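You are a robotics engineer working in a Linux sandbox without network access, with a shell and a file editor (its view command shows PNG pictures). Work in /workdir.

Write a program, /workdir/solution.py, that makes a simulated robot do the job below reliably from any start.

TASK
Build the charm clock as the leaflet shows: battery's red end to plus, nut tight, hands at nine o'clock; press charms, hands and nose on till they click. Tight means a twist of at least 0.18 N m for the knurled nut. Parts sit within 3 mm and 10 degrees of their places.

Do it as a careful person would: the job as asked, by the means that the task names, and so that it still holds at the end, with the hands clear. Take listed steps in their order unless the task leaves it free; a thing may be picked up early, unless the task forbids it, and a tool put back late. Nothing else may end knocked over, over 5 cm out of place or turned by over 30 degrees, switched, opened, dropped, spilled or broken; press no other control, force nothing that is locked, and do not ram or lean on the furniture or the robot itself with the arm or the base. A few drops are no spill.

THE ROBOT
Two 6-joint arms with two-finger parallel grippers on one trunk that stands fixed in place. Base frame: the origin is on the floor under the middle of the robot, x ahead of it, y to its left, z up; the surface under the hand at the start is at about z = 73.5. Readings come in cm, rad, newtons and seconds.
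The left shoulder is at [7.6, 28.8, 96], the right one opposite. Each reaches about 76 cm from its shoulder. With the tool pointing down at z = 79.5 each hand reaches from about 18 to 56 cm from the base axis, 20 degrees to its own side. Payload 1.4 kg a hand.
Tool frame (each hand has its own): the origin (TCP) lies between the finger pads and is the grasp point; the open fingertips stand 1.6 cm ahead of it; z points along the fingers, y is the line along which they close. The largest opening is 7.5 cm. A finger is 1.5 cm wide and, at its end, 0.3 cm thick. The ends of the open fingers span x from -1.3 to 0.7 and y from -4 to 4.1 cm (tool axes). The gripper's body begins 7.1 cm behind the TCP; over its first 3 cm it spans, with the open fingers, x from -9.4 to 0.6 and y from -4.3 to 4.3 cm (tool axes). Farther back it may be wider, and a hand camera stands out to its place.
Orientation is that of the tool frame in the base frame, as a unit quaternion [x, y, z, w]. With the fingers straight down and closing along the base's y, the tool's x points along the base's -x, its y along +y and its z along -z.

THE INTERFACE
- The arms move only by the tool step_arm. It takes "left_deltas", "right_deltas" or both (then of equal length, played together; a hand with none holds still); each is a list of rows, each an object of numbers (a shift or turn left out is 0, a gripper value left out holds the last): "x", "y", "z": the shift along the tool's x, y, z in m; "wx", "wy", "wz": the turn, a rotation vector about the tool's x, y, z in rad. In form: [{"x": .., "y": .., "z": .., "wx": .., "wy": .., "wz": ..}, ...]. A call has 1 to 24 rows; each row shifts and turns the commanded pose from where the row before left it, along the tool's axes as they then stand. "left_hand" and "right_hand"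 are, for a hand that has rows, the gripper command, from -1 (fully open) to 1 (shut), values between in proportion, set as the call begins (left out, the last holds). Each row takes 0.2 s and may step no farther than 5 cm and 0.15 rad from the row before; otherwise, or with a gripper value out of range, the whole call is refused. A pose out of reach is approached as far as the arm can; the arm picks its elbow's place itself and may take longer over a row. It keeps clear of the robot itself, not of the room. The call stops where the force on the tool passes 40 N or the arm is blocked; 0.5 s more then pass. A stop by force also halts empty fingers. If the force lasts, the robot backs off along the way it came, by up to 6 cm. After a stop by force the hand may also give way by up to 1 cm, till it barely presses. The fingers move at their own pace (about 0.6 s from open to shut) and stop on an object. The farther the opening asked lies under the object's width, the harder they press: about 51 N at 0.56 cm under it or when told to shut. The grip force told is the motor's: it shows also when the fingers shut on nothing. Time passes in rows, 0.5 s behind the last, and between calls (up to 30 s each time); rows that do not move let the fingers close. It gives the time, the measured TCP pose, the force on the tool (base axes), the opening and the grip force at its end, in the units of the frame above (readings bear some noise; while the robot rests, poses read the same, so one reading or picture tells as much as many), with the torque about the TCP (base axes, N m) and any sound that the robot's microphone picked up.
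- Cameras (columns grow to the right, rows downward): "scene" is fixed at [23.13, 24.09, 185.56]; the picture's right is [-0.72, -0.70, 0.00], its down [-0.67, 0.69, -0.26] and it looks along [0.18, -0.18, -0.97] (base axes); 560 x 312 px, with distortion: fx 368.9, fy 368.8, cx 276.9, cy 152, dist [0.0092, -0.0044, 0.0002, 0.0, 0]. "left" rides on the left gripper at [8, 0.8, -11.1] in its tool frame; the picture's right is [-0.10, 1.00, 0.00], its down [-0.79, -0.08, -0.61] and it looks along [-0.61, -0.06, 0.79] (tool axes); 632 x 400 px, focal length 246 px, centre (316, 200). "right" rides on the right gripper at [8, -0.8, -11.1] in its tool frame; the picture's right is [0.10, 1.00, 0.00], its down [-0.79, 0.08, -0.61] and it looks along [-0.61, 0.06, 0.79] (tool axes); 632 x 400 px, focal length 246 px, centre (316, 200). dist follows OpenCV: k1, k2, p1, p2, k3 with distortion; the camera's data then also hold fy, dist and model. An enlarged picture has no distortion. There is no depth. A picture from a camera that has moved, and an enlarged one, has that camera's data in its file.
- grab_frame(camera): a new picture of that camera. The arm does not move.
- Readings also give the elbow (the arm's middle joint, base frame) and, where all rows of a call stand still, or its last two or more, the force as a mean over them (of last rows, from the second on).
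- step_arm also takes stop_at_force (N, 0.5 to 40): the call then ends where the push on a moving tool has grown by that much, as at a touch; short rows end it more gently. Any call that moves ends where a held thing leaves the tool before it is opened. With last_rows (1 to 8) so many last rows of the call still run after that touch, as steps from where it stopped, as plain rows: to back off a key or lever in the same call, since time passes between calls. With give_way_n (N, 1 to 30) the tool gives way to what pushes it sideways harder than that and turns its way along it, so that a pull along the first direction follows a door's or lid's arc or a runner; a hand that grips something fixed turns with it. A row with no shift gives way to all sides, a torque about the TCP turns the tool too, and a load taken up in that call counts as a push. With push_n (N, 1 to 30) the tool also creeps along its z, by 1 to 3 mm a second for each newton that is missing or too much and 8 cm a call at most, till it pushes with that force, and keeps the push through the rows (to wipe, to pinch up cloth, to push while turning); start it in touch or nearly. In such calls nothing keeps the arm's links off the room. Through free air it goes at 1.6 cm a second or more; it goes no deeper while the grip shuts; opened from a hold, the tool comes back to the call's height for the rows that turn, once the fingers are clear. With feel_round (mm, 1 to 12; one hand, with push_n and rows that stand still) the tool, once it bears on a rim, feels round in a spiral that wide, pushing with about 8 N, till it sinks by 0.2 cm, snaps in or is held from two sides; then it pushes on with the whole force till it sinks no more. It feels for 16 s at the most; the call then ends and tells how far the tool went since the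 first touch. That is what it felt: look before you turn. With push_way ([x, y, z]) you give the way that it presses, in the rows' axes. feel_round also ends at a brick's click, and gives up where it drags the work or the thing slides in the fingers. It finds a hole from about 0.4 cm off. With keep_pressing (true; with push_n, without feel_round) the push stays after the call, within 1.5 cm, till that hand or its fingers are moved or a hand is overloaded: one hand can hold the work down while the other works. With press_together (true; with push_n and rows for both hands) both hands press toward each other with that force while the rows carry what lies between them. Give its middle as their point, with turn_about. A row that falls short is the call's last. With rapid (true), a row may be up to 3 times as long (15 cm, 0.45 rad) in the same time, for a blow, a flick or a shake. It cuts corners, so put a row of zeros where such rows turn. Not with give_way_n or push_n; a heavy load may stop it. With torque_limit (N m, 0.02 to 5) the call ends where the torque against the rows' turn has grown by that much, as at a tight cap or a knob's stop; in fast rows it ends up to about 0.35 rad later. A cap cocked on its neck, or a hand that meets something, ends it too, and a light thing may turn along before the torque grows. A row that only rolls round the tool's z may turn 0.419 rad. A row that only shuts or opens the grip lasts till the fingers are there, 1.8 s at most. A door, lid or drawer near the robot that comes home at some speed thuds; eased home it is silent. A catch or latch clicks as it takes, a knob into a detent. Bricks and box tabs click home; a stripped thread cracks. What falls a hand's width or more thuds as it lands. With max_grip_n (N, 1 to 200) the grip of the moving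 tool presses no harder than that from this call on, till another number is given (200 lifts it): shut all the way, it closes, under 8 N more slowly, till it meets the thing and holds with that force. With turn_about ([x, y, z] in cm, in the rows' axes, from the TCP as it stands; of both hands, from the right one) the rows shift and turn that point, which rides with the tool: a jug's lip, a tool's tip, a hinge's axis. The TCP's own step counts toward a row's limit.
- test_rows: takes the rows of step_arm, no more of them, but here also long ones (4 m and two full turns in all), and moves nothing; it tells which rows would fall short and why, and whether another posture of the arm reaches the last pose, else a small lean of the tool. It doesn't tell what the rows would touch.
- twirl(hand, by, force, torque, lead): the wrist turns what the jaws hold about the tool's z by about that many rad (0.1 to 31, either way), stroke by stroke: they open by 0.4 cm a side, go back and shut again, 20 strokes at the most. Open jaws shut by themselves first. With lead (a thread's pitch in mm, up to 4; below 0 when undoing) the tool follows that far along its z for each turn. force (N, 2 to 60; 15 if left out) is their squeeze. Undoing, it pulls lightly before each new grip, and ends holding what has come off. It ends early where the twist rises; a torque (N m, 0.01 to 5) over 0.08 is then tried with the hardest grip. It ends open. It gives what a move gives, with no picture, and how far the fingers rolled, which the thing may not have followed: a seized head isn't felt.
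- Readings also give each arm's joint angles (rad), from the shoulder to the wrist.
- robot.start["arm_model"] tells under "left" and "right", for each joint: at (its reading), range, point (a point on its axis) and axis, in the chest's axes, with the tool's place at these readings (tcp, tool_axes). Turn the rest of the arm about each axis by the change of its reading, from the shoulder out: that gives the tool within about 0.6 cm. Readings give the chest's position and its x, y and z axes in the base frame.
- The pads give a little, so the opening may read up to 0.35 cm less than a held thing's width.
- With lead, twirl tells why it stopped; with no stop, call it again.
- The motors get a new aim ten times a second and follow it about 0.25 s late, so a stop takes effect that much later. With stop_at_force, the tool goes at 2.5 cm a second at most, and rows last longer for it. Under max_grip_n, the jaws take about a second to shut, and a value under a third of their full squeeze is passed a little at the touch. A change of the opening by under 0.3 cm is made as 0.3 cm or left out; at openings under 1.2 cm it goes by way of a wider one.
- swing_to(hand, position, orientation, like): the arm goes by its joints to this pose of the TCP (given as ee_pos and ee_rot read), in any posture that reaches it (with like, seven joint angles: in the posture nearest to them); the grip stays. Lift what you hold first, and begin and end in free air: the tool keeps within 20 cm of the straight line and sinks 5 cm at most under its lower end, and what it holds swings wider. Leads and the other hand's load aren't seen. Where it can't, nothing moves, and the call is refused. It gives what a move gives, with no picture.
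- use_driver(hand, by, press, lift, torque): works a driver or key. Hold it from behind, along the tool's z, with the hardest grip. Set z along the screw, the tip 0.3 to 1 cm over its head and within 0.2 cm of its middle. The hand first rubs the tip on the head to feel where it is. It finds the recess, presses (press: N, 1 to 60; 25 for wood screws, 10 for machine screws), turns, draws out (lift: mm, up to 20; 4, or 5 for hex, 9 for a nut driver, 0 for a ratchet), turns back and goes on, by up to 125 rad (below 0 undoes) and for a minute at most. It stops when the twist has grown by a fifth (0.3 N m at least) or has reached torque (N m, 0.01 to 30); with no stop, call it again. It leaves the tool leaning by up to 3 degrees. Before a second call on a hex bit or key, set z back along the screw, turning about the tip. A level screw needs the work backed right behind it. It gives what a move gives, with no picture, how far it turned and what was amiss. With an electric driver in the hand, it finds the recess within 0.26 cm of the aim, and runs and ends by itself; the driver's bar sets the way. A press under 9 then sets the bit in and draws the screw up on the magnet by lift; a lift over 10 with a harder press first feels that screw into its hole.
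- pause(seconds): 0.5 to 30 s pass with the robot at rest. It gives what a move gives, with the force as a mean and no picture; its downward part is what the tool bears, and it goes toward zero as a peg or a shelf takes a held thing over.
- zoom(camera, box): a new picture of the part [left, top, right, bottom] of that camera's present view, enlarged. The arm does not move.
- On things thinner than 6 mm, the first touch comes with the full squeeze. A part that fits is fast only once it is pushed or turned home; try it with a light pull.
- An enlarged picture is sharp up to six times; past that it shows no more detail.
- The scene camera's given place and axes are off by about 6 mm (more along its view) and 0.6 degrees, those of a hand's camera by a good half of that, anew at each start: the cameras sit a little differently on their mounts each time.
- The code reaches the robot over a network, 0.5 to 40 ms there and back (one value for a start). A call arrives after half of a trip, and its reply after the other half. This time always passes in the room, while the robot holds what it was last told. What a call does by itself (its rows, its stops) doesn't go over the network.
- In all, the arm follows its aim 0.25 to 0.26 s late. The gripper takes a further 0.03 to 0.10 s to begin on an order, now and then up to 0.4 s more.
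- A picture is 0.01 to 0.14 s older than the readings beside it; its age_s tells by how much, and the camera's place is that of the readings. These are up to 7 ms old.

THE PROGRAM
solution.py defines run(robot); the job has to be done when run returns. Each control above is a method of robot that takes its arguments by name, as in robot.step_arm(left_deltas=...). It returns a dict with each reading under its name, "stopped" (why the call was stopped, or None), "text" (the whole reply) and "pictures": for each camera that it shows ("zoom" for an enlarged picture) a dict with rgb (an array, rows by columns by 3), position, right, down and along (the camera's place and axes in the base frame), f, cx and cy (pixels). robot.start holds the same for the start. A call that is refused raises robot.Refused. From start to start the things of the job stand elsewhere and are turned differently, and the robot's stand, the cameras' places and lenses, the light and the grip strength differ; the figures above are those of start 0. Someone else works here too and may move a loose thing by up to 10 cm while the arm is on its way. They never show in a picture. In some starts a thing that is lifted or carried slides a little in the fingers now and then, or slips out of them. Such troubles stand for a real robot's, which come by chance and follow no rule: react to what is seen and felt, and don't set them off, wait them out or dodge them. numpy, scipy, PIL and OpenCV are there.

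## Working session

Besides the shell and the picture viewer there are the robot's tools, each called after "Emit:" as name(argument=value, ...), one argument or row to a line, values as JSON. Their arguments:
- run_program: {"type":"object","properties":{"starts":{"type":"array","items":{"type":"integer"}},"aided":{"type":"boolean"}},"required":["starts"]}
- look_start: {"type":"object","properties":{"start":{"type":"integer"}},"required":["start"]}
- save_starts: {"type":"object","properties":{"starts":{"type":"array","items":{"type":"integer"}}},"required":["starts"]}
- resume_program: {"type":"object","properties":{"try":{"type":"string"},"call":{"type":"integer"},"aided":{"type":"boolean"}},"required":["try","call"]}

Start 0 reads:
time: 0.0
left_ee_pos: [32.65, 7.58, 95.53]
left_ee_rot: [0.003, 1.0, -0.001, 0.006]
left_contact_force: [0.2, 0.1, -0.6]
left_wrist_torque: [-0.01, 0.01, -0.01]
left_width: 7.5
left_grip_force: 0.0
left_joint angles: [0.628, 0.421, 0.0, 1.408, 1.3, 1.576, 0.623]
left_elbow: [16.38, 22.5, 120.11]
right_ee_pos: [33.04, -22.01, 99.95]
right_ee_rot: [0.0, 1.0, -0.002, 0.006]
right_contact_force: [0.1, -1.0, 0.1]
right_wrist_torque: [0.01, 0.03, -0.01]
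right_width: 7.5
right_grip_force: 0.2
right_joint angles: [0.253, 0.192, 0.0, 1.534, 1.403, 1.578, 0.253]
right_elbow: [12.81, -28.2, 121.88]
chest position: [-0.01, 0.0, 96.01]
chest axes: [[1.0, -0.0004, 0.0], [0.0004, 1.0, 0.0], [0.0, 0.0, 1.0]]
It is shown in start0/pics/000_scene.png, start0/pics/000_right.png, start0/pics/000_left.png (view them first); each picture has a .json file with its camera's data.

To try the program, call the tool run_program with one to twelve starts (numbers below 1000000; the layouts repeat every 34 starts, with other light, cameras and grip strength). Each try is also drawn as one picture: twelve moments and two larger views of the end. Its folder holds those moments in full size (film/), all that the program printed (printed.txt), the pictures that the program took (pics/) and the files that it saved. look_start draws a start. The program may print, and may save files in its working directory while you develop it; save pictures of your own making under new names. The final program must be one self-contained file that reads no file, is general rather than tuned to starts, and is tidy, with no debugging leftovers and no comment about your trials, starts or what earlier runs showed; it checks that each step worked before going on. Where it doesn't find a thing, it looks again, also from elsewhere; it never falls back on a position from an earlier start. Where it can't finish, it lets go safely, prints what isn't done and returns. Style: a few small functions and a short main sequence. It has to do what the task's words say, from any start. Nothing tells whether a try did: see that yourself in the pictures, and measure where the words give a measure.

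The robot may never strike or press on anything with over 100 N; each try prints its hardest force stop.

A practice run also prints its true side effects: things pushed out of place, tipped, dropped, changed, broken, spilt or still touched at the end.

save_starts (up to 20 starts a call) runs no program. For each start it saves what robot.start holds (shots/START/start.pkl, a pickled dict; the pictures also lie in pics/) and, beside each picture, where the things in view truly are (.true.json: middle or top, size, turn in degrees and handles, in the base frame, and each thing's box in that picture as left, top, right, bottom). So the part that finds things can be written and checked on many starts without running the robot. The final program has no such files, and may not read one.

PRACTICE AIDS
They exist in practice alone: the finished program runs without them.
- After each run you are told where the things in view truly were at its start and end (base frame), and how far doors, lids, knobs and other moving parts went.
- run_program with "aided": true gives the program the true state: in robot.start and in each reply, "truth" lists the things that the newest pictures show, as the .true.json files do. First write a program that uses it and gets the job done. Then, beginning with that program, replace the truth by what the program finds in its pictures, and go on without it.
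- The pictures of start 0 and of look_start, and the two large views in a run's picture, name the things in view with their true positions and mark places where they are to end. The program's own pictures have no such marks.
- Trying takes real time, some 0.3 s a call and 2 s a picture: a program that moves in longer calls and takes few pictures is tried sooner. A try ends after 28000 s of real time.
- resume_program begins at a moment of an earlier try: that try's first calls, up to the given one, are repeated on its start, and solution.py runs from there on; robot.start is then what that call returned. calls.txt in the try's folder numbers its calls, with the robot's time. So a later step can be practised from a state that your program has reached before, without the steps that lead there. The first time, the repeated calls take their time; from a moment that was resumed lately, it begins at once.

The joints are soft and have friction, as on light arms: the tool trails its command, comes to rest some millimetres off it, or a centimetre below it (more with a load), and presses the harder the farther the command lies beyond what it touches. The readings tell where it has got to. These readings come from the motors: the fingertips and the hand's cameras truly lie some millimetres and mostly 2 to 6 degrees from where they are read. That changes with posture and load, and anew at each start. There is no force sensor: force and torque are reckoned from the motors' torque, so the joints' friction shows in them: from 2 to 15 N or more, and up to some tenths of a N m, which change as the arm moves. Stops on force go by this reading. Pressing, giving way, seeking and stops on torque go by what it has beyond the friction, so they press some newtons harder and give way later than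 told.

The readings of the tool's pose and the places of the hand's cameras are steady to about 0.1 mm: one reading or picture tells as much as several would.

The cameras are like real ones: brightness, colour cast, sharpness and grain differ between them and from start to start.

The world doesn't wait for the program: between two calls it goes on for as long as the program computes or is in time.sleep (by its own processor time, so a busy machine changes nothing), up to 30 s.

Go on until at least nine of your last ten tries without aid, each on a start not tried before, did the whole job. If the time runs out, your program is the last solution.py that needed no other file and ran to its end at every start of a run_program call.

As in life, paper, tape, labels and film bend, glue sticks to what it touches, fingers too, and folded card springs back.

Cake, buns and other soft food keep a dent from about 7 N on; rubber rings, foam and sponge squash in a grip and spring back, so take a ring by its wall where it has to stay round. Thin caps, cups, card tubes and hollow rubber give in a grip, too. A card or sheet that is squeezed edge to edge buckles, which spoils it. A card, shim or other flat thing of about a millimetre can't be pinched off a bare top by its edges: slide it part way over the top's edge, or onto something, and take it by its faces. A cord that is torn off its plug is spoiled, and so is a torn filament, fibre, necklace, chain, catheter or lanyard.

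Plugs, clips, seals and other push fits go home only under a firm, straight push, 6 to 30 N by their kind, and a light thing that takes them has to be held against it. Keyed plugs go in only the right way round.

```bash
cd /workdir; ls -laR . | head -50; cat start0/pics/*.json; nproc; free -g; python3 -V; pip list 2>/dev/null
```

```text
.:
total 16
drwxr-xr-x  4 agent agent 4096 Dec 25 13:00 .
drwxr-xr-x 22 root  root  4096 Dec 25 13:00 ..
drwxr-xr-x  2 agent agent 4096 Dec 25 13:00 pics
drwxr-xr-x  3 agent agent 4096 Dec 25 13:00 start0

./pics:
total 8
drwxr-xr-x 2 agent agent 4096 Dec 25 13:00 .
drwxr-xr-x 4 agent agent 4096 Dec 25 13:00 ..

./start0:
total 12
drwxr-xr-x 3 agent agent 4096 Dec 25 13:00 .
drwxr-xr-x 4 agent agent 4096 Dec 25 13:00 ..
drwxr-xr-x 2 agent agent 4096 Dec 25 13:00 pics

./start0/pics:
total 872
drwxr-xr-x 2 agent agent   4096 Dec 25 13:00 .
drwxr-xr-x 3 agent agent   4096 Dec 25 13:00 ..
-rw-r--r-- 1 agent agent    196 Jan  1  1970 000_left.json
-rw-r--r-- 1 agent agent 296580 Jan  1  1970 000_left.png
-rw-r--r-- 1 agent agent    196 Jan  1  1970 000_right.json
-rw-r--r-- 1 agent agent 321949 Jan  1  1970 000_right.png
-rw-r--r-- 1 agent agent    271 Jan  1  1970 000_scene.json
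-rw-r--r-- 1 agent agent 246993 Jan  1  1970 000_scene.png
{"position": [24.38, 8.44, 106.43], "right": [0.1016, 0.9948, -0.0003], "down": [0.7797, -0.0794, 0.6212], "along": [0.618, -0.0633, -0.7837], "f": 245.9, "cx": 316.0, "cy": 200.0, "age_s": 0.052}{"position": [24.94, -22.77, 110.87], "right": [-0.0984, 0.9952, -0.0046], "down": [0.7806, 0.0801, 0.62], "along": [0.6174, 0.0573, -0.7846], "f": 245.9, "cx": 316.0, "cy": 200.0, "age_s": 0.031}{"position": [23.13, 24.09, 185.56], "right": [-0.716, -0.6981, 0.0], "down": [-0.6749, 0.6923, -0.2554], "along": [0.1783, -0.1829, -0.9668], "f": 368.9, "cx": 276.9, "cy": 152.0, "fy": 368.8, "dist": [0.0092, -0.0044, 0.0002, 0.0, 0], "model": "radial", "age_s": 0.084}2
               total        used        free      shared  buff/cache   available
Mem:               3           0           3           0           0           3
Swap:              0           0           0
Python 3.13.15
```

View /workdir/start0/pics/000_scene.png

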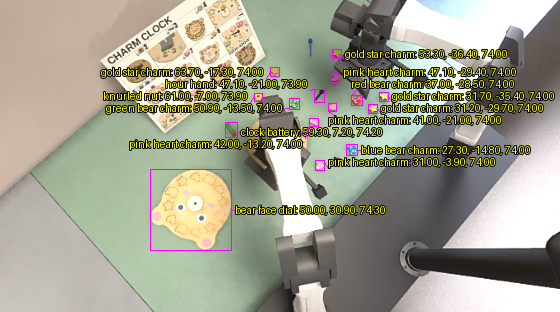

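View /workdir/start0/pics/000_right.png

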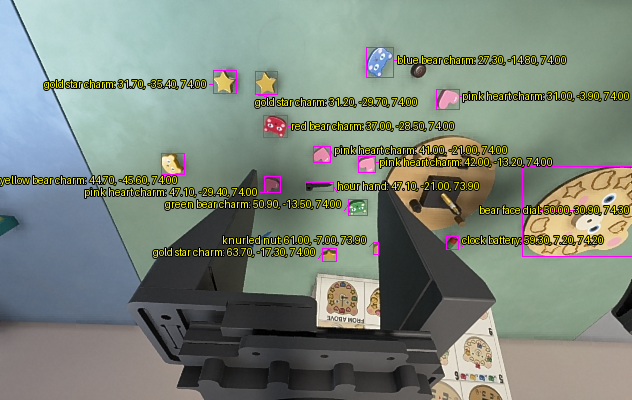

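View /workdir/start0/pics/000_left.png

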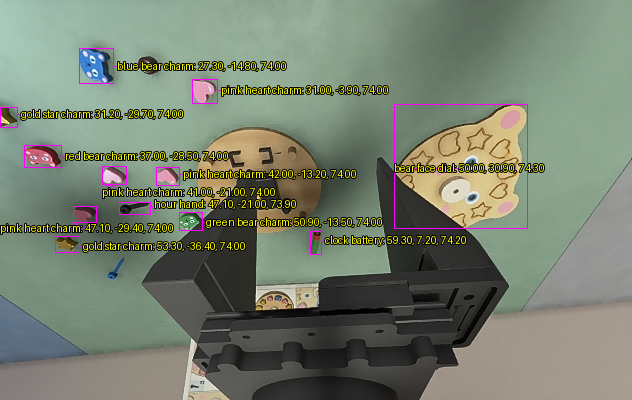

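Emit:
save_starts(
  starts=[0,1,2,3,4,5,6,7,8,9,10,11,12,13,14,15,16,17,18,19],
)

```text
shots/0: start.pkl, pics/000_scene.true.json, pics/000_right.true.json, pics/000_left.true.json
shots/1: start.pkl, pics/000_scene.true.json, pics/000_right.true.json, pics/000_left.true.json
shots/2: start.pkl, pics/000_scene.true.json, pics/000_right.true.json, pics/000_left.true.json
shots/3: start.pkl, pics/000_scene.true.json, pics/000_right.true.json, pics/000_left.true.json
shots/4: start.pkl, pics/000_scene.true.json, pics/000_right.true.json, pics/000_left.true.json
shots/5: start.pkl, pics/000_scene.true.json, pics/000_right.true.json, pics/000_left.true.json
shots/6: start.pkl, pics/000_scene.true.json, pics/000_right.true.json, pics/000_left.true.json
shots/7: start.pkl, pics/000_scene.true.json, pics/000_right.true.json, pics/000_left.true.json
shots/8: start.pkl, pics/000_scene.true.json, pics/000_right.true.json, pics/000_left.true.json
shots/9: start.pkl, pics/000_scene.true.json, pics/000_right.true.json, pics/000_left.true.json
shots/10: start.pkl, pics/000_scene.true.json, pics/000_right.true.json, pics/000_left.true.json
shots/11: start.pkl, pics/000_scene.true.json, pics/000_right.true.json, pics/000_left.true.json
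shots/12: start.pkl, pics/000_scene.true.json, pics/000_right.true.json, pics/000_left.true.json
shots/13: start.pkl, pics/000_scene.true.json, pics/000_right.true.json, pics/000_left.true.json
shots/14: start.pkl, pics/000_scene.true.json, pics/000_right.true.json, pics/000_left.true.json
shots/15: start.pkl, pics/000_scene.true.json, pics/000_right.true.json, pics/000_left.true.json
shots/16: start.pkl, pics/000_scene.true.json, pics/000_right.true.json, pics/000_left.true.json
shots/17: start.pkl, pics/000_scene.true.json, pics/000_right.true.json, pics/000_left.true.json
shots/18: start.pkl, pics/000_scene.true.json, pics/000_right.true.json, pics/000_left.true.json
shots/19: start.pkl, pics/000_scene.true.json, pics/000_right.true.json, pics/000_left.true.json
```

Emit:
look_start(
  start=1,
)

```text
time: 0.0
left_ee_pos: [30.97, 12.17, 95.52]
left_ee_rot: [0.002, 1.0, -0.006, 0.001]
left_contact_force: [0.2, 0.3, -0.5]
left_wrist_torque: [-0.01, -0.06, 0.0]
left_width: 7.49
left_grip_force: 0.0
left_joint angles: [0.541, 0.271, 0.0, 1.616, 1.25, 1.562, 0.538]
left_elbow: [13.78, 25.29, 121.4]
right_ee_pos: [30.24, -13.84, 101.06]
right_ee_rot: [-0.003, 1.0, 0.005, 0.0]
right_contact_force: [0.6, -0.9, 0.3]
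right_wrist_torque: [0.0, 0.02, 0.01]
right_width: 7.49
right_grip_force: 0.0
right_joint angles: [0.51, 0.22, 0.0, 1.459, 1.457, 1.562, 0.504]
right_elbow: [12.81, -26.21, 121.8]
chest position: [-0.01, -0.02, 96.0]
chest axes: [[1.0, -0.0004, 0.0], [0.0004, 1.0, 0.0], [0.0, 0.0, 1.0]]
pictures: runs/002_start1/pics/000_scene.png, runs/002_start1/pics/000_right.png, runs/002_start1/pics/000_left.png
```

```bash
cd /workdir; ls shots/0 shots/0/pics; cat shots/0/pics/000_scene.true.json; echo; cat shots/0/pics/000_right.true.json; echo; python3 -c "
import pickle
s=pickle.load(open('shots/0/start.pkl','rb'))
for k,v in s.items():
    if k=='pictures':
        for c,p in v.items(): print(c,{a:(b if a!='rgb' else b.shape) for a,b in p.items()})
    else: print(k,v)
"; python3 -c "import cv2, scipy, numpy; print(cv2.__version__, scipy.__version__, numpy.__version__)"
```

```text
shots/0:
pics
start.pkl

shots/0/pics:
000_left.json
000_left.png
000_left.true.json
000_right.json
000_right.png
000_right.true.json
000_scene.json
000_scene.png
000_scene.true.json
{"time_s": 0.0, "things": [{"name": "bear face dial", "centre": [50.0, 30.9, 74.3], "size": [21.4, 21.3, 1.7], "yaw": 17.0, "tilt": 0, "foot_top_z": [73.5, 75.2], "box": [150, 169, 231, 250]}, {"name": "clock battery", "centre": [59.3, 7.2, 74.2], "size": [4.9, 1.4, 1.4], "yaw": 167.0, "tilt": 0, "foot_top_z": [73.5, 74.9], "box": [225, 122, 237, 137]}, {"name": "knurled nut", "centre": [61.0, -7.0, 73.9], "size": [2.6, 2.5, 0.9], "yaw": -95.0, "tilt": 0, "foot_top_z": [73.5, 74.4], "box": [254, 93, 262, 101]}, {"name": "red bear charm", "centre": [37.0, -28.5, 74.0], "size": [3.2, 2.6, 1.1], "yaw": -106.0, "tilt": 0, "foot_top_z": [73.5, 74.6], "box": [351, 95, 362, 105]}, {"name": "pink heart charm", "centre": [31.0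, -3.9, 74.0], "size": [2.8, 2.4, 1.1], "yaw": -55.0, "tilt": 0, "foot_top_z": [73.5, 74.6], "box": [315, 160, 324, 170]}, {"name": "gold star charm", "centre": [63.7, -17.3, 74.0], "size": [2.9, 2.8, 1.1], "yaw": -113.0, "tilt": 0, "foot_top_z": [73.5, 74.6], "box": [270, 67, 279, 76]}, {"name": "yellow bear charm", "centre": [44.7, -45.6, 74.0], "size": [3.2, 2.6, 1.1], "yaw": 15.0, "tilt": 0, "foot_top_z": [73.5, 74.6]}, {"name": "gold star charm", "centre": [31.7, -35.4, 74.0], "size": [2.9, 2.8, 1.1], "yaw": -55.0, "tilt": 0, "foot_top_z": [73.5, 74.6], "box": [379, 92, 388, 101]}, {"name": "pink heart charm", "centre": [47.1, -29.4, 74.0], "size": [2.8, 2.4, 1.1], "yaw": -62.0, "tilt": 0, "foot_top_z": [73.5, 74.6], "box": [331, 74, 339, 82]}, {"name": "blue bear charm", "centre": [27.3, -14.8, 74.0], "size": [3.2, 2.6, 1.1], "yaw": -23.0, "tilt": 0, "foot_top_z": [73.5, 74.6], "box": [346, 144, 357, 155]}, {"name": "pink heart charm", "centre": [41.0, -21.0, 74.0], "size": [2.8, 2.4, 1.1], "yaw": -95.0, "tilt": 0, "foot_top_z": [73.5, 74.6], "box": [328, 103, 336, 111]}, {"name": "gold star charm", "centre": [31.2, -29.7, 74.0], "size": [2.9, 2.8, 1.1], "yaw": 100.0, "tilt": 0, "foot_top_z": [73.5, 74.6], "box": [368, 104, 377, 113]}, {"name": "green bear charm", "centre": [50.9, -13.5, 74.0], "size": [3.2, 2.6, 1.1], "yaw": -71.0, "tilt": 0, "foot_top_z": [73.5, 74.6], "box": [289, 98, 299, 109]}, {"name": "gold star charm", "centre": [53.3, -36.4, 74.0], "size": [2.9, 2.8, 1.1], "yaw": -90.0, "tilt": 0, "foot_top_z": [73.5, 74.6], "box": [332, 49, 341, 58]}, {"name": "pink heart charm", "centre": [42.0, -13.2, 74.0], "size": [2.8, 2.4, 1.1], "yaw": -116.0, "tilt": 0, "foot_top_z": [73.5, 74.6], "box": [309, 118, 318, 126]}, {"name": "hour hand", "centre": [47.1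, -21.0, 73.9], "size": [4.9, 1.5, 0.8], "yaw": -83.0, "tilt": 0, "foot_top_z": [73.5, 74.3], "box": [314, 89, 324, 102]}]}
{"time_s": 0.0, "things": [{"name": "bear face dial", "centre": [50.0, 30.9, 74.3], "size": [21.4, 21.3, 1.7], "yaw": 17.0, "tilt": 0, "foot_top_z": [73.5, 75.2], "box": [522, 166, 632, 256]}, {"name": "clock battery", "centre": [59.3, 7.2, 74.2], "size": [4.9, 1.4, 1.4], "yaw": 167.0, "tilt": 0, "foot_top_z": [73.5, 74.9], "box": [446, 236, 458, 249]}, {"name": "knurled nut", "centre": [61.0, -7.0, 73.9], "size": [2.6, 2.5, 0.9], "yaw": -95.0, "tilt": 0, "foot_top_z": [73.5, 74.4], "box": [373, 242, 378, 254]}, {"name": "red bear charm", "centre": [37.0, -28.5, 74.0], "size": [3.2, 2.6, 1.1], "yaw": -106.0, "tilt": 0, "foot_top_z": [73.5, 74.6], "box": [263, 115, 287, 137]}, {"name": "pink heart charm", "centre": [31.0, -3.9, 74.0], "size": [2.8, 2.4, 1.1], "yaw": -55.0, "tilt": 0, "foot_top_z": [73.5, 74.6], "box": [436, 89, 459, 109]}, {"name": "gold star charm", "centre": [63.7, -17.3, 74.0], "size": [2.9, 2.8, 1.1], "yaw": -113.0, "tilt": 0, "foot_top_z": [73.5, 74.6], "box": [322, 248, 336, 261]}, {"name": "yellow bear charm", "centre": [44.7, -45.6, 74.0], "size": [3.2, 2.6, 1.1], "yaw": 15.0, "tilt": 0, "foot_top_z": [73.5, 74.6], "box": [161, 153, 184, 174]}, {"name": "gold star charm", "centre": [31.7, -35.4, 74.0], "size": [2.9, 2.8, 1.1], "yaw": -55.0, "tilt": 0, "foot_top_z": [73.5, 74.6], "box": [213, 70, 236, 93]}, {"name": "pink heart charm", "centre": [47.1, -29.4, 74.0], "size": [2.8, 2.4, 1.1], "yaw": -62.0, "tilt": 0, "foot_top_z": [73.5, 74.6], "box": [264, 176, 280, 192]}, {"name": "blue bear charm", "centre": [27.3, -14.8, 74.0], "size": [3.2, 2.6, 1.1], "yaw": -23.0, "tilt": 0, "foot_top_z": [73.5, 74.6], "box": [366, 47, 393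, 77]}, {"name": "pink heart charm", "centre": [41.0, -21.0, 74.0], "size": [2.8, 2.4, 1.1], "yaw": -95.0, "tilt": 0, "foot_top_z": [73.5, 74.6], "box": [313, 146, 330, 162]}, {"name": "gold star charm", "centre": [31.2, -29.7, 74.0], "size": [2.9, 2.8, 1.1], "yaw": 100.0, "tilt": 0, "foot_top_z": [73.5, 74.6], "box": [255, 71, 277, 94]}, {"name": "green bear charm", "centre": [50.9, -13.5, 74.0], "size": [3.2, 2.6, 1.1], "yaw": -71.0, "tilt": 0, "foot_top_z": [73.5, 74.6], "box": [348, 199, 367, 215]}, {"name": "gold star charm", "centre": [53.3, -36.4, 74.0], "size": [2.9, 2.8, 1.1], "yaw": -90.0, "tilt": 0, "foot_top_z": [73.5, 74.6]}, {"name": "pink heart charm", "centre": [42.0, -13.2, 74.0], "size": [2.8, 2.4, 1.1], "yaw": -116.0, "tilt": 0, "foot_top_z": [73.5, 74.6], "box": [358, 156, 375, 172]}, {"name": "hour hand", "centre": [47.1, -21.0, 73.9], "size": [4.9, 1.5, 0.8], "yaw": -83.0, "tilt": 0, "foot_top_z": [73.5, 74.3], "box": [305, 182, 333, 191]}]}
stopped None
text time: 0.0
left_ee_pos: [32.65, 7.58, 95.53]
left_ee_rot: [0.003, 1.0, -0.001, 0.006]
left_contact_force: [0.2, 0.1, -0.6]
left_wrist_torque: [-0.01, 0.01, -0.01]
left_width: 7.5
left_grip_force: 0.0
left_joint angles: [0.628, 0.421, 0.0, 1.408, 1.3, 1.576, 0.623]
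left_elbow: [16.38, 22.5, 120.11]
right_ee_pos: [33.04, -22.01, 99.95]
right_ee_rot: [0.0, 1.0, -0.002, 0.006]
right_contact_force: [0.1, -1.0, 0.1]
right_wrist_torque: [0.01, 0.03, -0.01]
right_width: 7.5
right_grip_force: 0.2
right_joint angles: [0.253, 0.192, 0.0, 1.534, 1.403, 1.578, 0.253]
right_elbow: [12.81, -28.2, 121.88]
chest position: [-0.01, 0.0, 96.01]
chest axes: [[1.0, -0.0004, 0.0], [0.0004, 1.0, 0.0], [0.0, 0.0, 1.0]]
time 0.0
left_ee_pos [32.65, 7.58, 95.53]
left_ee_rot [0.003, 1.0, -0.001, 0.006]
left_contact_force [0.2, 0.1, -0.6]
left_wrist_torque [-0.01, 0.01, -0.01]
left_width 7.5
left_grip_force 0.0
left_joint angles [0.628, 0.421, 0.0, 1.408, 1.3, 1.576, 0.623]
left_elbow [16.38, 22.5, 120.11]
right_ee_pos [33.04, -22.01, 99.95]
right_ee_rot [0.0, 1.0, -0.002, 0.006]
right_contact_force [0.1, -1.0, 0.1]
right_wrist_torque [0.01, 0.03, -0.01]
right_width 7.5
right_grip_force 0.2
right_joint angles [0.253, 0.192, 0.0, 1.534, 1.403, 1.578, 0.253]
right_elbow [12.81, -28.2, 121.88]
chest position [-0.01, 0.0, 96.01]
chest axes [[1.0, -0.0004, 0.0], [0.0004, 1.0, 0.0], [0.0, 0.0, 1.0]]
scene {'position': array([ 23.13,  24.09, 185.56]), 'right': array([-0.716 , -0.6981,  0.    ]), 'down': array([-0.6749,  0.6923, -0.2554]), 'along': array([ 0.1783, -0.1829, -0.9668]), 'f': 368.9, 'cx': 276.9, 'cy': 152.0, 'fy': 368.8, 'dist': array([ 0.0092, -0.0044,  0.0002,  0.    ,  0.    ]), 'model': 'radial', 'age_s': 0.084, 'rgb': (312, 560, 3)}
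right {'position': array([ 24.94, -22.77, 110.87]), 'right': array([-0.0984,  0.9952, -0.0046]), 'down': array([0.7806, 0.0801, 0.62  ]), 'along': array([ 0.6174,  0.0573, -0.7846]), 'f': 245.9, 'cx': 316.0, 'cy': 200.0, 'age_s': 0.031, 'rgb': (400, 632, 3)}
left {'position': array([ 24.38,   8.44, 106.43]), 'right': array([ 1.016e-01,  9.948e-01, -3.000e-04]), 'down': array([ 0.7797, -0.0794,  0.6212]), 'along': array([ 0.618 , -0.0633, -0.7837]), 'f': 245.9, 'cx': 316.0, 'cy': 200.0, 'age_s': 0.052, 'rgb': (400, 632, 3)}
arm_model {'left': {'at': [0.62762, 0.42097, 0.0, 1.40935, 1.29975, 1.57656, 0.62256], 'range': [[-2.58309, 3.01942], [-1.53589, 2.05949], [0.0, 0.0], [0.03491, 3.05433], [-1.53589, 1.53589], [0.03491, 3.10669], [-2.05949, 2.05949]], 'point': [[6.0, 30.0, -4.09], [7.62, 28.82, 0.0], [7.62, 28.82, 0.0], [16.35, 22.49, 24.09], [36.76, 7.68, 23.61], [40.03, 5.31, 16.25], [36.88, 7.62, 12.68]], 'axis': [[0.0, 0.0, -1.0], [0.5873, 0.8094, 0.0], [0.0, 0.0, 0.0], [0.5873, 0.8094, 0.0], [0.5873, 0.8094, 0.0], [0.8093, -0.5872, 0.0115], [-0.0126, 0.0021, 0.9999]], 'slides': [False, False, False, False, False, False, False], 'tcp': [32.64, 7.62, -0.48], 'tool_axes': [[-0.9999, 0.0051, -0.0127], [0.0051, 1.0, -0.002], [0.0126, -0.0021, -0.9999]]}, 'right': {'at': [0.2529, 0.19268, 0.0, 1.53484, 1.40394, 1.57778, 0.25272], 'range': [[-2.58309, 3.01942], [-1.53589, 2.05949], [0.0, 0.0], [0.03491, 3.05433], [-1.53589, 1.53589], [0.03491, 3.10669], [-2.05949, 2.05949]], 'point': [[6.0, -30.0, -4.09], [7.94, -29.5, 0.0], [7.94, -29.5, 0.0], [12.83, -28.23, 25.91], [37.17, -21.94, 28.01], [41.07, -20.94, 20.65], [37.28, -21.94, 17.08]], 'axis': [[0.0, 0.0, 1.0], [-0.2502, 0.9682, 0.0], [0.0, 0.0, 0.0], [-0.2502, 0.9682, 0.0], [-0.2502, 0.9682, 0.0], [-0.9682, -0.2502,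 -0.0102], [0.0116, -0.0042, -0.9999]], 'slides': [False, False, False, False, False, False, False], 'tcp': [33.03, -22.0, 3.93], 'tool_axes': [[-0.9999, -0.0002, -0.0116], [-0.0001, 1.0, -0.0042], [0.0116, -0.0042, -0.9999]]}}
4.12.0 1.16.1 2.3.5
```

View /workdir/runs/002_start1/pics/000_scene.png

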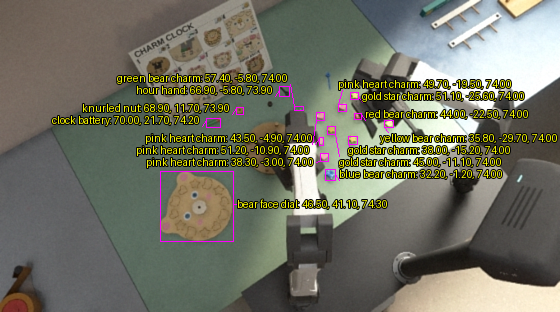

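```bash
cd /workdir; cat > solution.py <<'EOF'
import numpy as np, pickle
from scipy.spatial.transform import Rotation as R
from PIL import Image

def down(yaw):
    return R.from_euler('z', yaw) * R.from_quat([0,1,0,0])

def run(robot):
    s = robot.start
    print(s.get('truth'))
    r = robot.swing_to(hand='left', position=[20,45,105], orientation=list(down(0.9).as_quat()))
    print(r['text'])
    r = robot.swing_to(hand='right', position=[15,-50,105], orientation=list(down(-0.9).as_quat()))
    print(r['text'])
    r = robot.grab_frame(camera='scene')
    print(r['text'])
    for box in ([90,0,280,106],[90,30,185,135],[130,40,223,92],[170,0,263,52],[180,30,273,82],[130,80,223,132],[110,50,203,102],[140,160,280,260],[235,110,335,180],[280,40,400,180]):
        r = robot.zoom(camera='scene', box=box)
        print(r['text'], r['pictures']['zoom']['rgb'].shape)
EOF
```

```text
(no output)
```

Emit:
run_program(
  starts=[0],
  aided=true,
)

```text
start 0: the program crashed; ended at 0 s after 1 calls; force stops 0; side effects: none; picture: runs/003_start0/film.png
truly, at the start (base frame, cm): bear face dial middle [50.0, 30.9, 74.3], turned 17.0 degrees; clock battery middle [59.3, 7.2, 74.2], turned 167.0 degrees; knurled nut middle [61.0, -7.0, 73.9], turned -95.0 degrees; red bear charm middle [37.0, -28.5, 74.0], turned -106.0 degrees; pink heart charm middle [31.0, -3.9, 74.0], turned -55.0 degrees; gold star charm middle [63.7, -17.3, 74.0], turned -113.0 degrees; yellow bear charm middle [44.7, -45.6, 74.0], turned 15.0 degrees; gold star charm middle [31.7, -35.4, 74.0], turned -55.0 degrees; pink heart charm middle [47.1, -29.4, 74.0], turned -62.0 degrees; blue bear charm middle [27.3, -14.8, 74.0], turned -23.0 degrees; pink heart charm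 middle [41.0, -21.0, 74.0], turned -95.0 degrees; gold star charm middle [31.2, -29.7, 74.0], turned 100.0 degrees; green bear charm middle [50.9, -13.5, 74.0], turned -71.0 degrees; gold star charm middle [53.3, -36.4, 74.0], turned -90.0 degrees; pink heart charm middle [42.0, -13.2, 74.0], turned -116.0 degrees; hour hand middle [47.1, -21.0, 73.9], turned -83.0 degrees
truly, at the end (base frame, cm): bear face dial middle [50.0, 30.9, 74.3], turned 17.0 degrees; clock battery middle [59.3, 7.2, 74.2], turned 167.0 degrees; knurled nut middle [61.0, -7.0, 73.9], turned -95.0 degrees; red bear charm middle [37.0, -28.5, 74.0], turned -106.0 degrees; pink heart charm middle [31.0, -3.9, 74.0], turned -55.0 degrees; gold star charm middle [63.7, -17.3, 74.0], turned -113.0 degrees; yellow bear charm middle [44.7, -45.6, 74.0], turned 15.0 degrees; gold star charm middle [31.7, -35.4, 74.0], turned -55.0 degrees; pink heart charm middle [47.1, -29.4, 74.0], turned -62.0 degrees; blue bear charm middle [27.3, -14.8, 74.0], turned -23.0 degrees; pink heart charm middle [41.0, -21.0, 74.0], turned -95.0 degrees; gold star charm middle [31.2, -29.7, 74.0], turned 100.0 degrees; green bear charm middle [50.9, -13.5, 74.0], turned -71.0 degrees; gold star charm middle [53.3, -36.4, 74.0], turned -90.0 degrees; pink heart charm middle [42.0, -13.2, 74.0], turned -116.0 degrees; hour hand middle [47.1, -21.0, 73.9], turned -83.0 degrees
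'size': [2.6, 2.5, 0.9], 'yaw': -95.0, 'tilt': 0, 'foot_top_z': [73.5, 74.4]}, {'name': 'red bear charm', 'centre': [37.0, -28.5, 74.0], 'size': [3.2, 2.6, 1.1], 'yaw': -106.0, 'tilt': 0, 'foot_top_z': [73.5, 74.6]}, {'name': 'pink heart charm', 'centre': [31.0, -3.9, 74.0], 'size': [2.8, 2.4, 1.1], 'yaw': -55.0, 'tilt': 0, 'foot_top_z': [73.5, 74.6]}, {'name': 'gold star charm', 'centre': [63.7, -17.3, 74.0], 'size': [2.9, 2.8, 1.1], 'yaw': -113.0, 'tilt': 0, 'foot_top_z': [73.5, 74.6]}, {'name': 'yellow bear charm', 'centre': [44.7, -45.6, 74.0], 'size': [3.2, 2.6, 1.1], 'yaw': 15.0, 'tilt': 0, 'foot_top_z': [73.5, 74.6]}, {'name': 'gold star charm', 'centre': [31.7, -35.4, 74.0], 'size': [2.9, 2.8, 1.1], 'yaw': -55.0, 'tilt': 0, 'foot_top_z': [73.5, 74.6]}, {'name': 'pink heart charm', 'centre': [47.1, -29.4, 74.0], 'size': [2.8, 2.4, 1.1], 'yaw': -62.0, 'tilt': 0, 'foot_top_z': [73.5, 74.6]}, {'name': 'blue bear charm', 'centre': [27.3, -14.8, 74.0], 'size': [3.2, 2.6, 1.1], 'yaw': -23.0, 'tilt': 0, 'foot_top_z': [73.5, 74.6]}, {'name': 'pink heart charm', 'centre': [41.0, -21.0, 74.0], 'size': [2.8, 2.4, 1.1], 'yaw': -95.0, 'tilt': 0, 'foot_top_z': [73.5, 74.6]}, {'name': 'gold star charm', 'centre': [31.2, -29.7, 74.0], 'size': [2.9, 2.8, 1.1], 'yaw': 100.0, 'tilt': 0, 'foot_top_z': [73.5, 74.6]}, {'name': 'green bear charm', 'centre': [50.9, -13.5, 74.0], 'size': [3.2, 2.6, 1.1], 'yaw': -71.0, 'tilt': 0, 'foot_top_z': [73.5, 74.6]}, {'name': 'gold star charm', 'centre': [53.3, -36.4, 74.0], 'size': [2.9, 2.8, 1.1], 'yaw': -90.0, 'tilt': 0, 'foot_top_z': [73.5, 74.6]}, {'name': 'pink heart charm', 'centre': [42.0, -13.2, 74.0], 'size': [2.8, 2.4, 1.1], 'yaw': -116.0, 'tilt': 0, 'foot_top_z': [73.5, 74.6]}, {'name': 'hour hand', 'centre': [47.1, -21.0, 73.9], 'size':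 [4.9, 1.5, 0.8], 'yaw': -83.0, 'tilt': 0, 'foot_top_z': [73.5, 74.3]}]
Traceback (most recent call last):
  File "solution.py", line 11, in run
    r = robot.swing_to(hand='left', position=[20,45,105], orientation=list(down(0.9).as_quat()))
Refused: it found no way there; nothing moved
```

```bash
cd /workdir; cat > solution.py <<'EOF'
import numpy as np, pickle
from scipy.spatial.transform import Rotation as R
from PIL import Image

def down(yaw):
    return R.from_euler('z', yaw) * R.from_quat([0,1,0,0])

def rows(p0, r0, p1, r1, step=4.0, ang=0.14):
    p0=np.array(p0,float); p1=np.array(p1,float)
    rv=(r0.inv()*r1).as_rotvec()
    n=int(max(1,np.ceil(np.linalg.norm(p1-p0)/step),np.ceil(np.linalg.norm(rv)/ang)))
    out=[]
    for i in range(n):
        ri=r0*R.from_rotvec(rv*i/n)
        d=ri.inv().apply((p1-p0)/n)/100
        out.append(dict(x=d[0],y=d[1],z=d[2],wx=rv[0]/n,wy=rv[1]/n,wz=rv[2]/n))
    return out

def run(robot):
    s = robot.start
    r = robot.step_arm(left_deltas=rows(s['left_ee_pos'],R.from_quat(s['left_ee_rot']),[18,52,100],down(1.0)))
    r = robot.step_arm(right_deltas=rows(s['right_ee_pos'],R.from_quat(s['right_ee_rot']),[18,-52,100],down(-1.0)))
    print(r['text'])
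    r = robot.grab_frame(camera='scene')
    for box in ([90,0,280,106],[90,30,185,135],[130,40,223,92],[170,0,263,52],[180,30,273,82],[130,80,223,132],[110,50,203,102],[140,160,280,260],[235,110,335,180],[280,40,400,180]):
        r = robot.zoom(camera='scene', box=box)
    print(r['text'], r['pictures']['zoom']['rgb'].shape)
EOF
```

```text
(no output)
```

Emit:
run_program(
  starts=[0],
)

```text
start 0: the program ran to its end; ended at 6 s after 13 calls; force stops 0; side effects: none; picture: runs/004_start0/film.png
truly, at the start (base frame, cm): bear face dial middle [50.0, 30.9, 74.3], turned 17.0 degrees; clock battery middle [59.3, 7.2, 74.2], turned 167.0 degrees; knurled nut middle [61.0, -7.0, 73.9], turned -95.0 degrees; red bear charm middle [37.0, -28.5, 74.0], turned -106.0 degrees; pink heart charm middle [31.0, -3.9, 74.0], turned -55.0 degrees; gold star charm middle [63.7, -17.3, 74.0], turned -113.0 degrees; yellow bear charm middle [44.7, -45.6, 74.0], turned 15.0 degrees; gold star charm middle [31.7, -35.4, 74.0], turned -55.0 degrees; pink heart charm middle [47.1, -29.4, 74.0], turned -62.0 degrees; blue bear charm middle [27.3, -14.8, 74.0], turned -23.0 degrees; pink heart charm middle [41.0, -21.0, 74.0], turned -95.0 degrees; gold star charm middle [31.2, -29.7, 74.0], turned 100.0 degrees; green bear charm middle [50.9, -13.5, 74.0], turned -71.0 degrees; gold star charm middle [53.3, -36.4, 74.0], turned -90.0 degrees; pink heart charm middle [42.0, -13.2, 74.0], turned -116.0 degrees; hour hand middle [47.1, -21.0, 73.9], turned -83.0 degrees
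truly, at the end (base frame, cm): bear face dial middle [50.0, 30.9, 74.3], turned 17.0 degrees; clock battery middle [59.3, 7.2, 74.2], turned 167.0 degrees; knurled nut middle [61.0, -7.0, 73.9], turned -95.0 degrees; red bear charm middle [37.0, -28.5, 74.0], turned -106.0 degrees; pink heart charm middle [31.0, -3.9, 74.0], turned -55.0 degrees; gold star charm middle [63.7, -17.3, 74.0], turned -113.0 degrees; yellow bear charm middle [44.7, -45.6, 74.0], turned 15.0 degrees; gold star charm middle [31.7, -35.4, 74.0], turned -55.0 degrees; pink heart charm middle [47.1, -29.4, 74.0], turned -62.0 degrees; blue bear charm middle [27.3, -14.8, 74.0], turned -23.0 degrees; pink heart charm middle [41.0, -21.0, 74.0], turned -95.0 degrees; gold star charm middle [31.2, -29.7, 74.0], turned 100.0 degrees; green bear charm middle [50.9, -13.5, 74.0], turned -71.0 degrees; gold star charm middle [53.3, -36.4, 74.0], turned -90.0 degrees; pink heart charm middle [42.0, -13.2, 74.0], turned -116.0 degrees; hour hand middle [47.1, -21.0, 73.9], turned -83.0 degrees
time: 5.3
left_ee_pos: [17.64, 51.88, 99.95]
left_ee_rot: [-0.481, 0.877, 0.004, 0.004]
left_contact_force: [-0.6, -1.1, -0.9]
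left_wrist_torque: [-0.02, 0.01, -0.03]
left_width: 7.5
left_grip_force: 0.2
left_joint angles: [-1.068, 0.066, 0.0, 1.679, 1.386, 1.574, -0.065]
left_elbow: [7.79, 33.3, 122.32]
right_ee_pos: [18.08, -51.95, 100.03]
right_ee_rot: [0.48, 0.877, -0.002, 0.001]
right_contact_force: [-0.9, 0.4, -1.8]
right_wrist_torque: [0.0, -0.05, -0.04]
right_width: 7.5
right_grip_force: 0.0
right_joint angles: [-1.058, 0.084, 0.0, 1.656, 1.398, 1.573, -0.056]
right_elbow: [8.1, -33.7, 122.31]
right joints allow a turn about the tool's z of: [2.269, -2.094]
chest position: [-0.01, 0.0, 96.01]
chest axes: [[1.0, 0.0, 0.0], [0.0, 1.0, 0.0], [0.0, 0.0, 1.0]]
2.23 times; it has an f, cx and cy of its own (312, 560, 3)
```

```bash
cd /workdir; ls -R runs/004_start0; cat runs/004_start0/calls.txt | cut -c1-200; cat runs/004_start0/pics/*4_zoom.json; python3 -c "
from PIL import Image
import glob
fs=sorted(glob.glob('runs/004_start0/pics/*zoom.png'))
print(fs)
ims=[Image.open(f) for f in fs]
print([i.size for i in ims])
W=Image.new('RGB',(1120*1,312*4))
for k,i in enumerate(ims[:7]): W.paste(i,((k%2)*560,(k//2)*312))
W.save('/tmp/a.png')
"
```

```text
runs/004_start0:
calls.txt
film
film.png
pics
printed.txt
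solution.py

runs/004_start0/film:
00_0s.png
01_0s.png
02_5s.png
03_5s.png
04_5s.png
05_5s.png
06_5s.png
07_5s.png
08_5s.png
09_5s.png
10_6s.png
11_6s.png

runs/004_start0/pics:
000_left.json
000_left.png
000_right.json
000_right.png
000_scene.json
000_scene.png
004_scene.json
004_scene.png
005_zoom.json
005_zoom.png
006_zoom.json
006_zoom.png
007_zoom.json
007_zoom.png
008_zoom.json
008_zoom.png
009_zoom.json
009_zoom.png
010_zoom.json
010_zoom.png
011_zoom.json
011_zoom.png
012_zoom.json
012_zoom.png
013_zoom.json
013_zoom.png
014_zoom.json
014_zoom.png
1 3.0 s step_arm
2 5.3 s step_arm
3 5.3 s grab_frame
4 5.3 s zoom
5 5.4 s zoom
6 5.4 s zoom
7 5.5 s zoom
8 5.5 s zoom
9 5.5 s zoom
10 5.5 s zoom
11 5.6 s zoom
12 5.6 s zoom
13 5.7 s zoom
{"position": [23.13, 24.09, 185.56], "right": [-0.716, -0.6981, 0.0], "down": [-0.6749, 0.6923, -0.2554], "along": [0.1783, -0.1829, -0.9668], "f": 821.9, "cx": 139.4, "cy": 249.4, "age_s": 0.043}['runs/004_start0/pics/005_zoom.png', 'runs/004_start0/pics/006_zoom.png', 'runs/004_start0/pics/007_zoom.png', 'runs/004_start0/pics/008_zoom.png', 'runs/004_start0/pics/009_zoom.png', 'runs/004_start0/pics/010_zoom.png', 'runs/004_start0/pics/011_zoom.png', 'runs/004_start0/pics/012_zoom.png', 'runs/004_start0/pics/013_zoom.png', 'runs/004_start0/pics/014_zoom.png']
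[(560, 312), (560, 312), (560, 312), (560, 312), (560, 312), (560, 312), (560, 312), (560, 312), (560, 312), (560, 312)]
```

View /tmp/a.png

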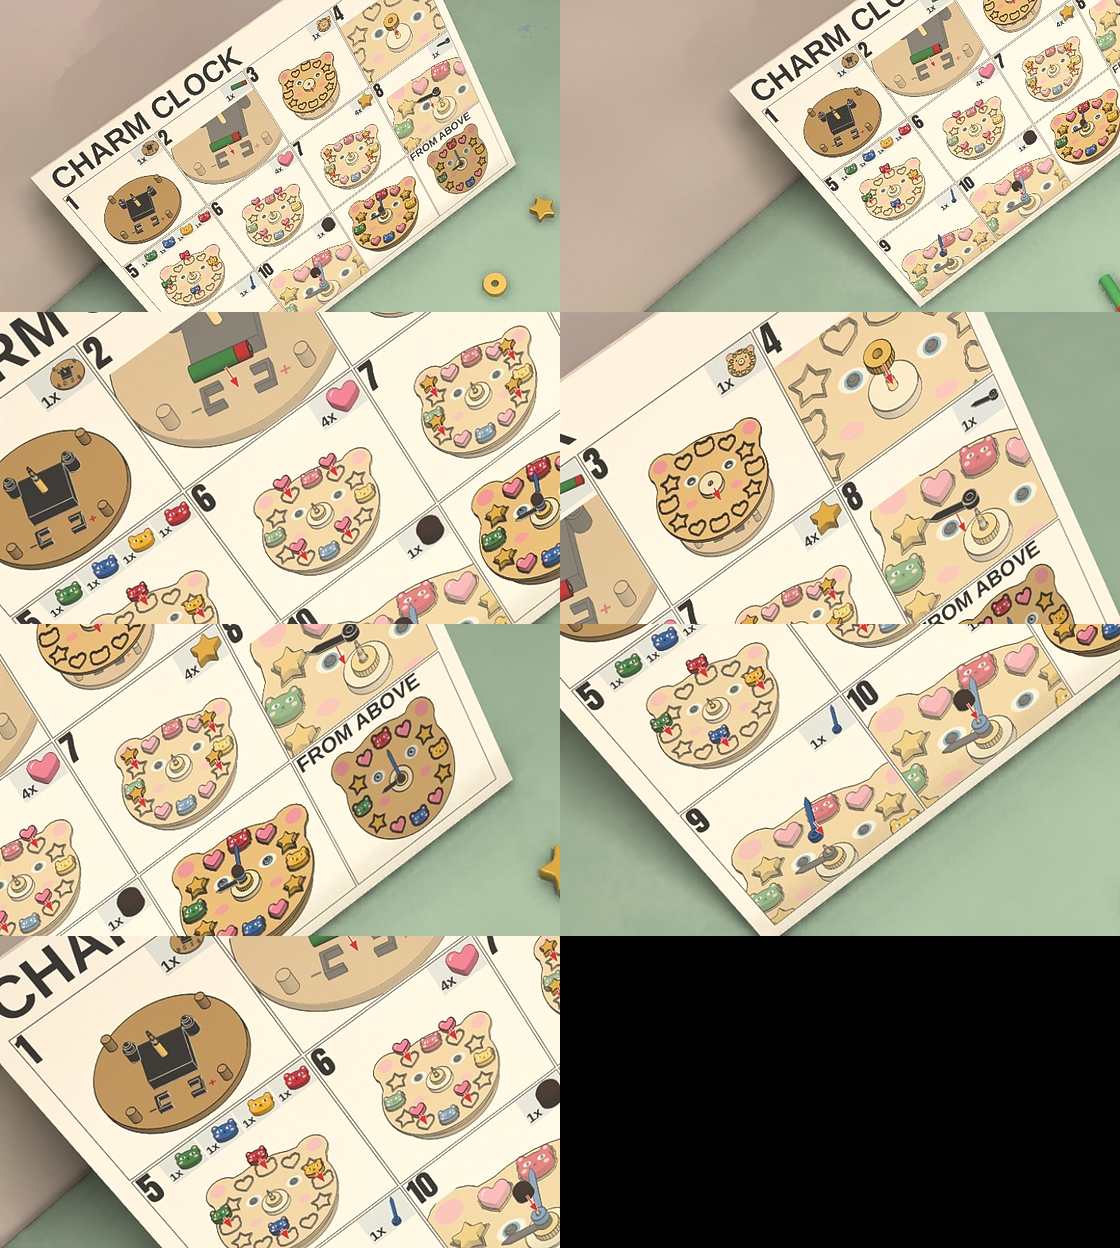

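```bash
cd /workdir; python3 -c "
from PIL import Image
import glob, pickle
fs=sorted(glob.glob('runs/004_start0/pics/*zoom.png'))
ims=[Image.open(f) for f in fs[7:]]+[Image.open('runs/004_start0/pics/004_scene.png')]
W=Image.new('RGB',(1120*1,312*2))
for k,i in enumerate(ims): W.paste(i,((k%2)*560,(k//2)*312))
W.save('/tmp/a.png')
W=Image.new('RGB',(560*3,312*4))
for k in range(12):
    s=pickle.load(open(f'shots/{k+1}/start.pkl','rb'))
    W.paste(Image.fromarray(s['pictures']['scene']['rgb']),((k%3)*560,(k//3)*312))
W.save('/tmp/b.png')
for k in range(20):
    s=pickle.load(open(f'shots/{k}/start.pkl','rb'))
    p=s['pictures']['scene']
    print(k,p['position'],p['along'],p['f'],p['rgb'].shape,s['pictures']['left']['f'],s['pictures']['left']['rgb'].shape,s['chest position'],s['left_ee_pos'],s['right_ee_pos'])
"
```

```text
0 [ 23.13  24.09 185.56] [ 0.1783 -0.1829 -0.9668] 368.9 (312, 560, 3) 245.9 (400, 632, 3) [-0.01, 0.0, 96.01] [32.65, 7.58, 95.53] [33.04, -22.01, 99.95]
1 [  9.46  37.22 211.67] [ 0.2692 -0.1789 -0.9463] 425.0 (312, 560, 3) 245.9 (400, 632, 3) [-0.01, -0.02, 96.0] [30.97, 12.17, 95.52] [30.24, -13.84, 101.06]
2 [  0.17 -70.73 135.05] [ 0.3716  0.6829 -0.629 ] 409.2 (312, 560, 3) 245.9 (400, 632, 3) [0.01, -0.01, 95.99] [31.83, 10.42, 95.51] [34.42, -19.1, 95.61]
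3 [ -8.27  21.81 210.04] [ 0.3708 -0.0921 -0.9241] 425.0 (312, 560, 3) 245.9 (400, 632, 3) [-0.0, 0.0, 96.0] [34.77, 18.66, 95.47] [35.86, -16.89, 95.49]
4 [ 15.69  21.95 179.13] [ 0.3128 -0.2035 -0.9278] 425.0 (312, 560, 3) 245.9 (400, 632, 3) [0.01, 0.0, 95.98] [31.39, 11.52, 95.47] [37.41, -25.37, 95.44]
5 [ 27.93 -65.39 153.57] [ 0.1765  0.6108 -0.7718] 348.4 (312, 560, 3) 245.9 (400, 632, 3) [0.0, 0.01, 95.99] [31.96, 9.17, 95.53] [35.29, -17.64, 95.49]
6 [ 27.23  22.52 184.05] [ 0.1681 -0.151  -0.9741] 340.5 (312, 560, 3) 245.9 (400, 632, 3) [0.01, 0.01, 95.98] [31.51, 11.33, 95.49] [35.29, -17.78, 95.49]
7 [ 24.56  27.09 189.13] [ 0.1745 -0.0859 -0.9809] 418.0 (312, 560, 3) 245.9 (400, 632, 3) [0.01, 0.02, 96.0] [33.1, 21.39, 99.43] [32.55, -8.12, 95.58]
8 [ 22.8   13.83 180.51] [ 0.2981 -0.1315 -0.9454] 425.0 (312, 560, 3) 245.9 (400, 632, 3) [0.01, 0.0, 95.99] [32.44, 7.56, 95.55] [34.44, -19.5, 95.44]
9 [ 16.1   20.44 180.33] [ 0.2519 -0.1178 -0.9606] 327.9 (312, 560, 3) 245.9 (400, 632, 3) [-0.0, 0.01, 96.01] [32.3, 8.66, 95.42] [25.25, -47.14, 101.66]
10 [ 27.11   9.41 182.42] [ 1.396e-01  1.000e-04 -9.902e-01] 381.3 (312, 560, 3) 245.9 (400, 632, 3) [0.01, -0.02, 96.01] [25.6, 9.39, 100.6] [35.54, -17.45, 95.47]
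11 [ 23.62  11.83 189.18] [ 0.117  -0.13   -0.9846] 346.5 (312, 560, 3) 245.9 (400, 632, 3) [0.01, 0.0, 95.99] [26.17, 8.25, 100.9] [23.19, -49.45, 100.15]
12 [ 17.36  12.27 186.85] [ 0.2135 -0.1336 -0.9678] 413.5 (312, 560, 3) 245.9 (400, 632, 3) [-0.0, -0.01, 95.99] [29.01, 16.51, 101.22] [33.14, -51.67, 95.68]
13 [ -7.81   4.14 217.96] [ 0.373   0.1087 -0.9214] 425.0 (312, 560, 3) 245.9 (400, 632, 3) [0.01, 0.01, 96.0] [28.47, 17.63, 101.2] [28.88, -42.25, 95.17]
14 [ 24.8   28.63 178.47] [ 0.165  -0.2663 -0.9497] 303.5 (312, 560, 3) 245.9 (400, 632, 3) [-0.0, 0.01, 96.0] [31.68, 10.8, 95.5] [34.79, -18.79, 95.47]
15 [  4.55  12.23 221.96] [ 0.2552 -0.0339 -0.9663] 425.0 (312, 560, 3) 245.9 (400, 632, 3) [-0.0, -0.01, 96.02] [30.26, 25.17, 101.08] [29.36, -41.24, 95.15]
16 [ 26.39   8.59 182.95] [ 0.1317  0.0271 -0.9909] 326.6 (312, 560, 3) 245.9 (400, 632, 3) [-0.0, 0.01, 96.0] [30.46, 13.46, 98.45] [35.23, -18.02, 95.48]
17 [ 19.3   -3.95 185.42] [ 0.2826 -0.0349 -0.9586] 425.0 (312, 560, 3) 245.9 (400, 632, 3) [0.0, -0.01, 96.01] [26.51, 6.44, 97.65] [24.59, -48.29, 98.11]
18 [  1.28 -85.47 186.51] [ 0.3203  0.5873 -0.7433] 425.0 (312, 560, 3) 245.9 (400, 632, 3) [-0.02, 0.01, 96.01] [32.39, 7.9, 95.56] [29.21, -16.26, 100.38]
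19 [ 22.74  30.76 178.02] [ 0.1824 -0.2774 -0.9433] 357.8 (312, 560, 3) 245.9 (400, 632, 3) [0.01, -0.01, 96.02] [35.04, 17.95, 95.45] [31.07, -11.85, 95.49]
```

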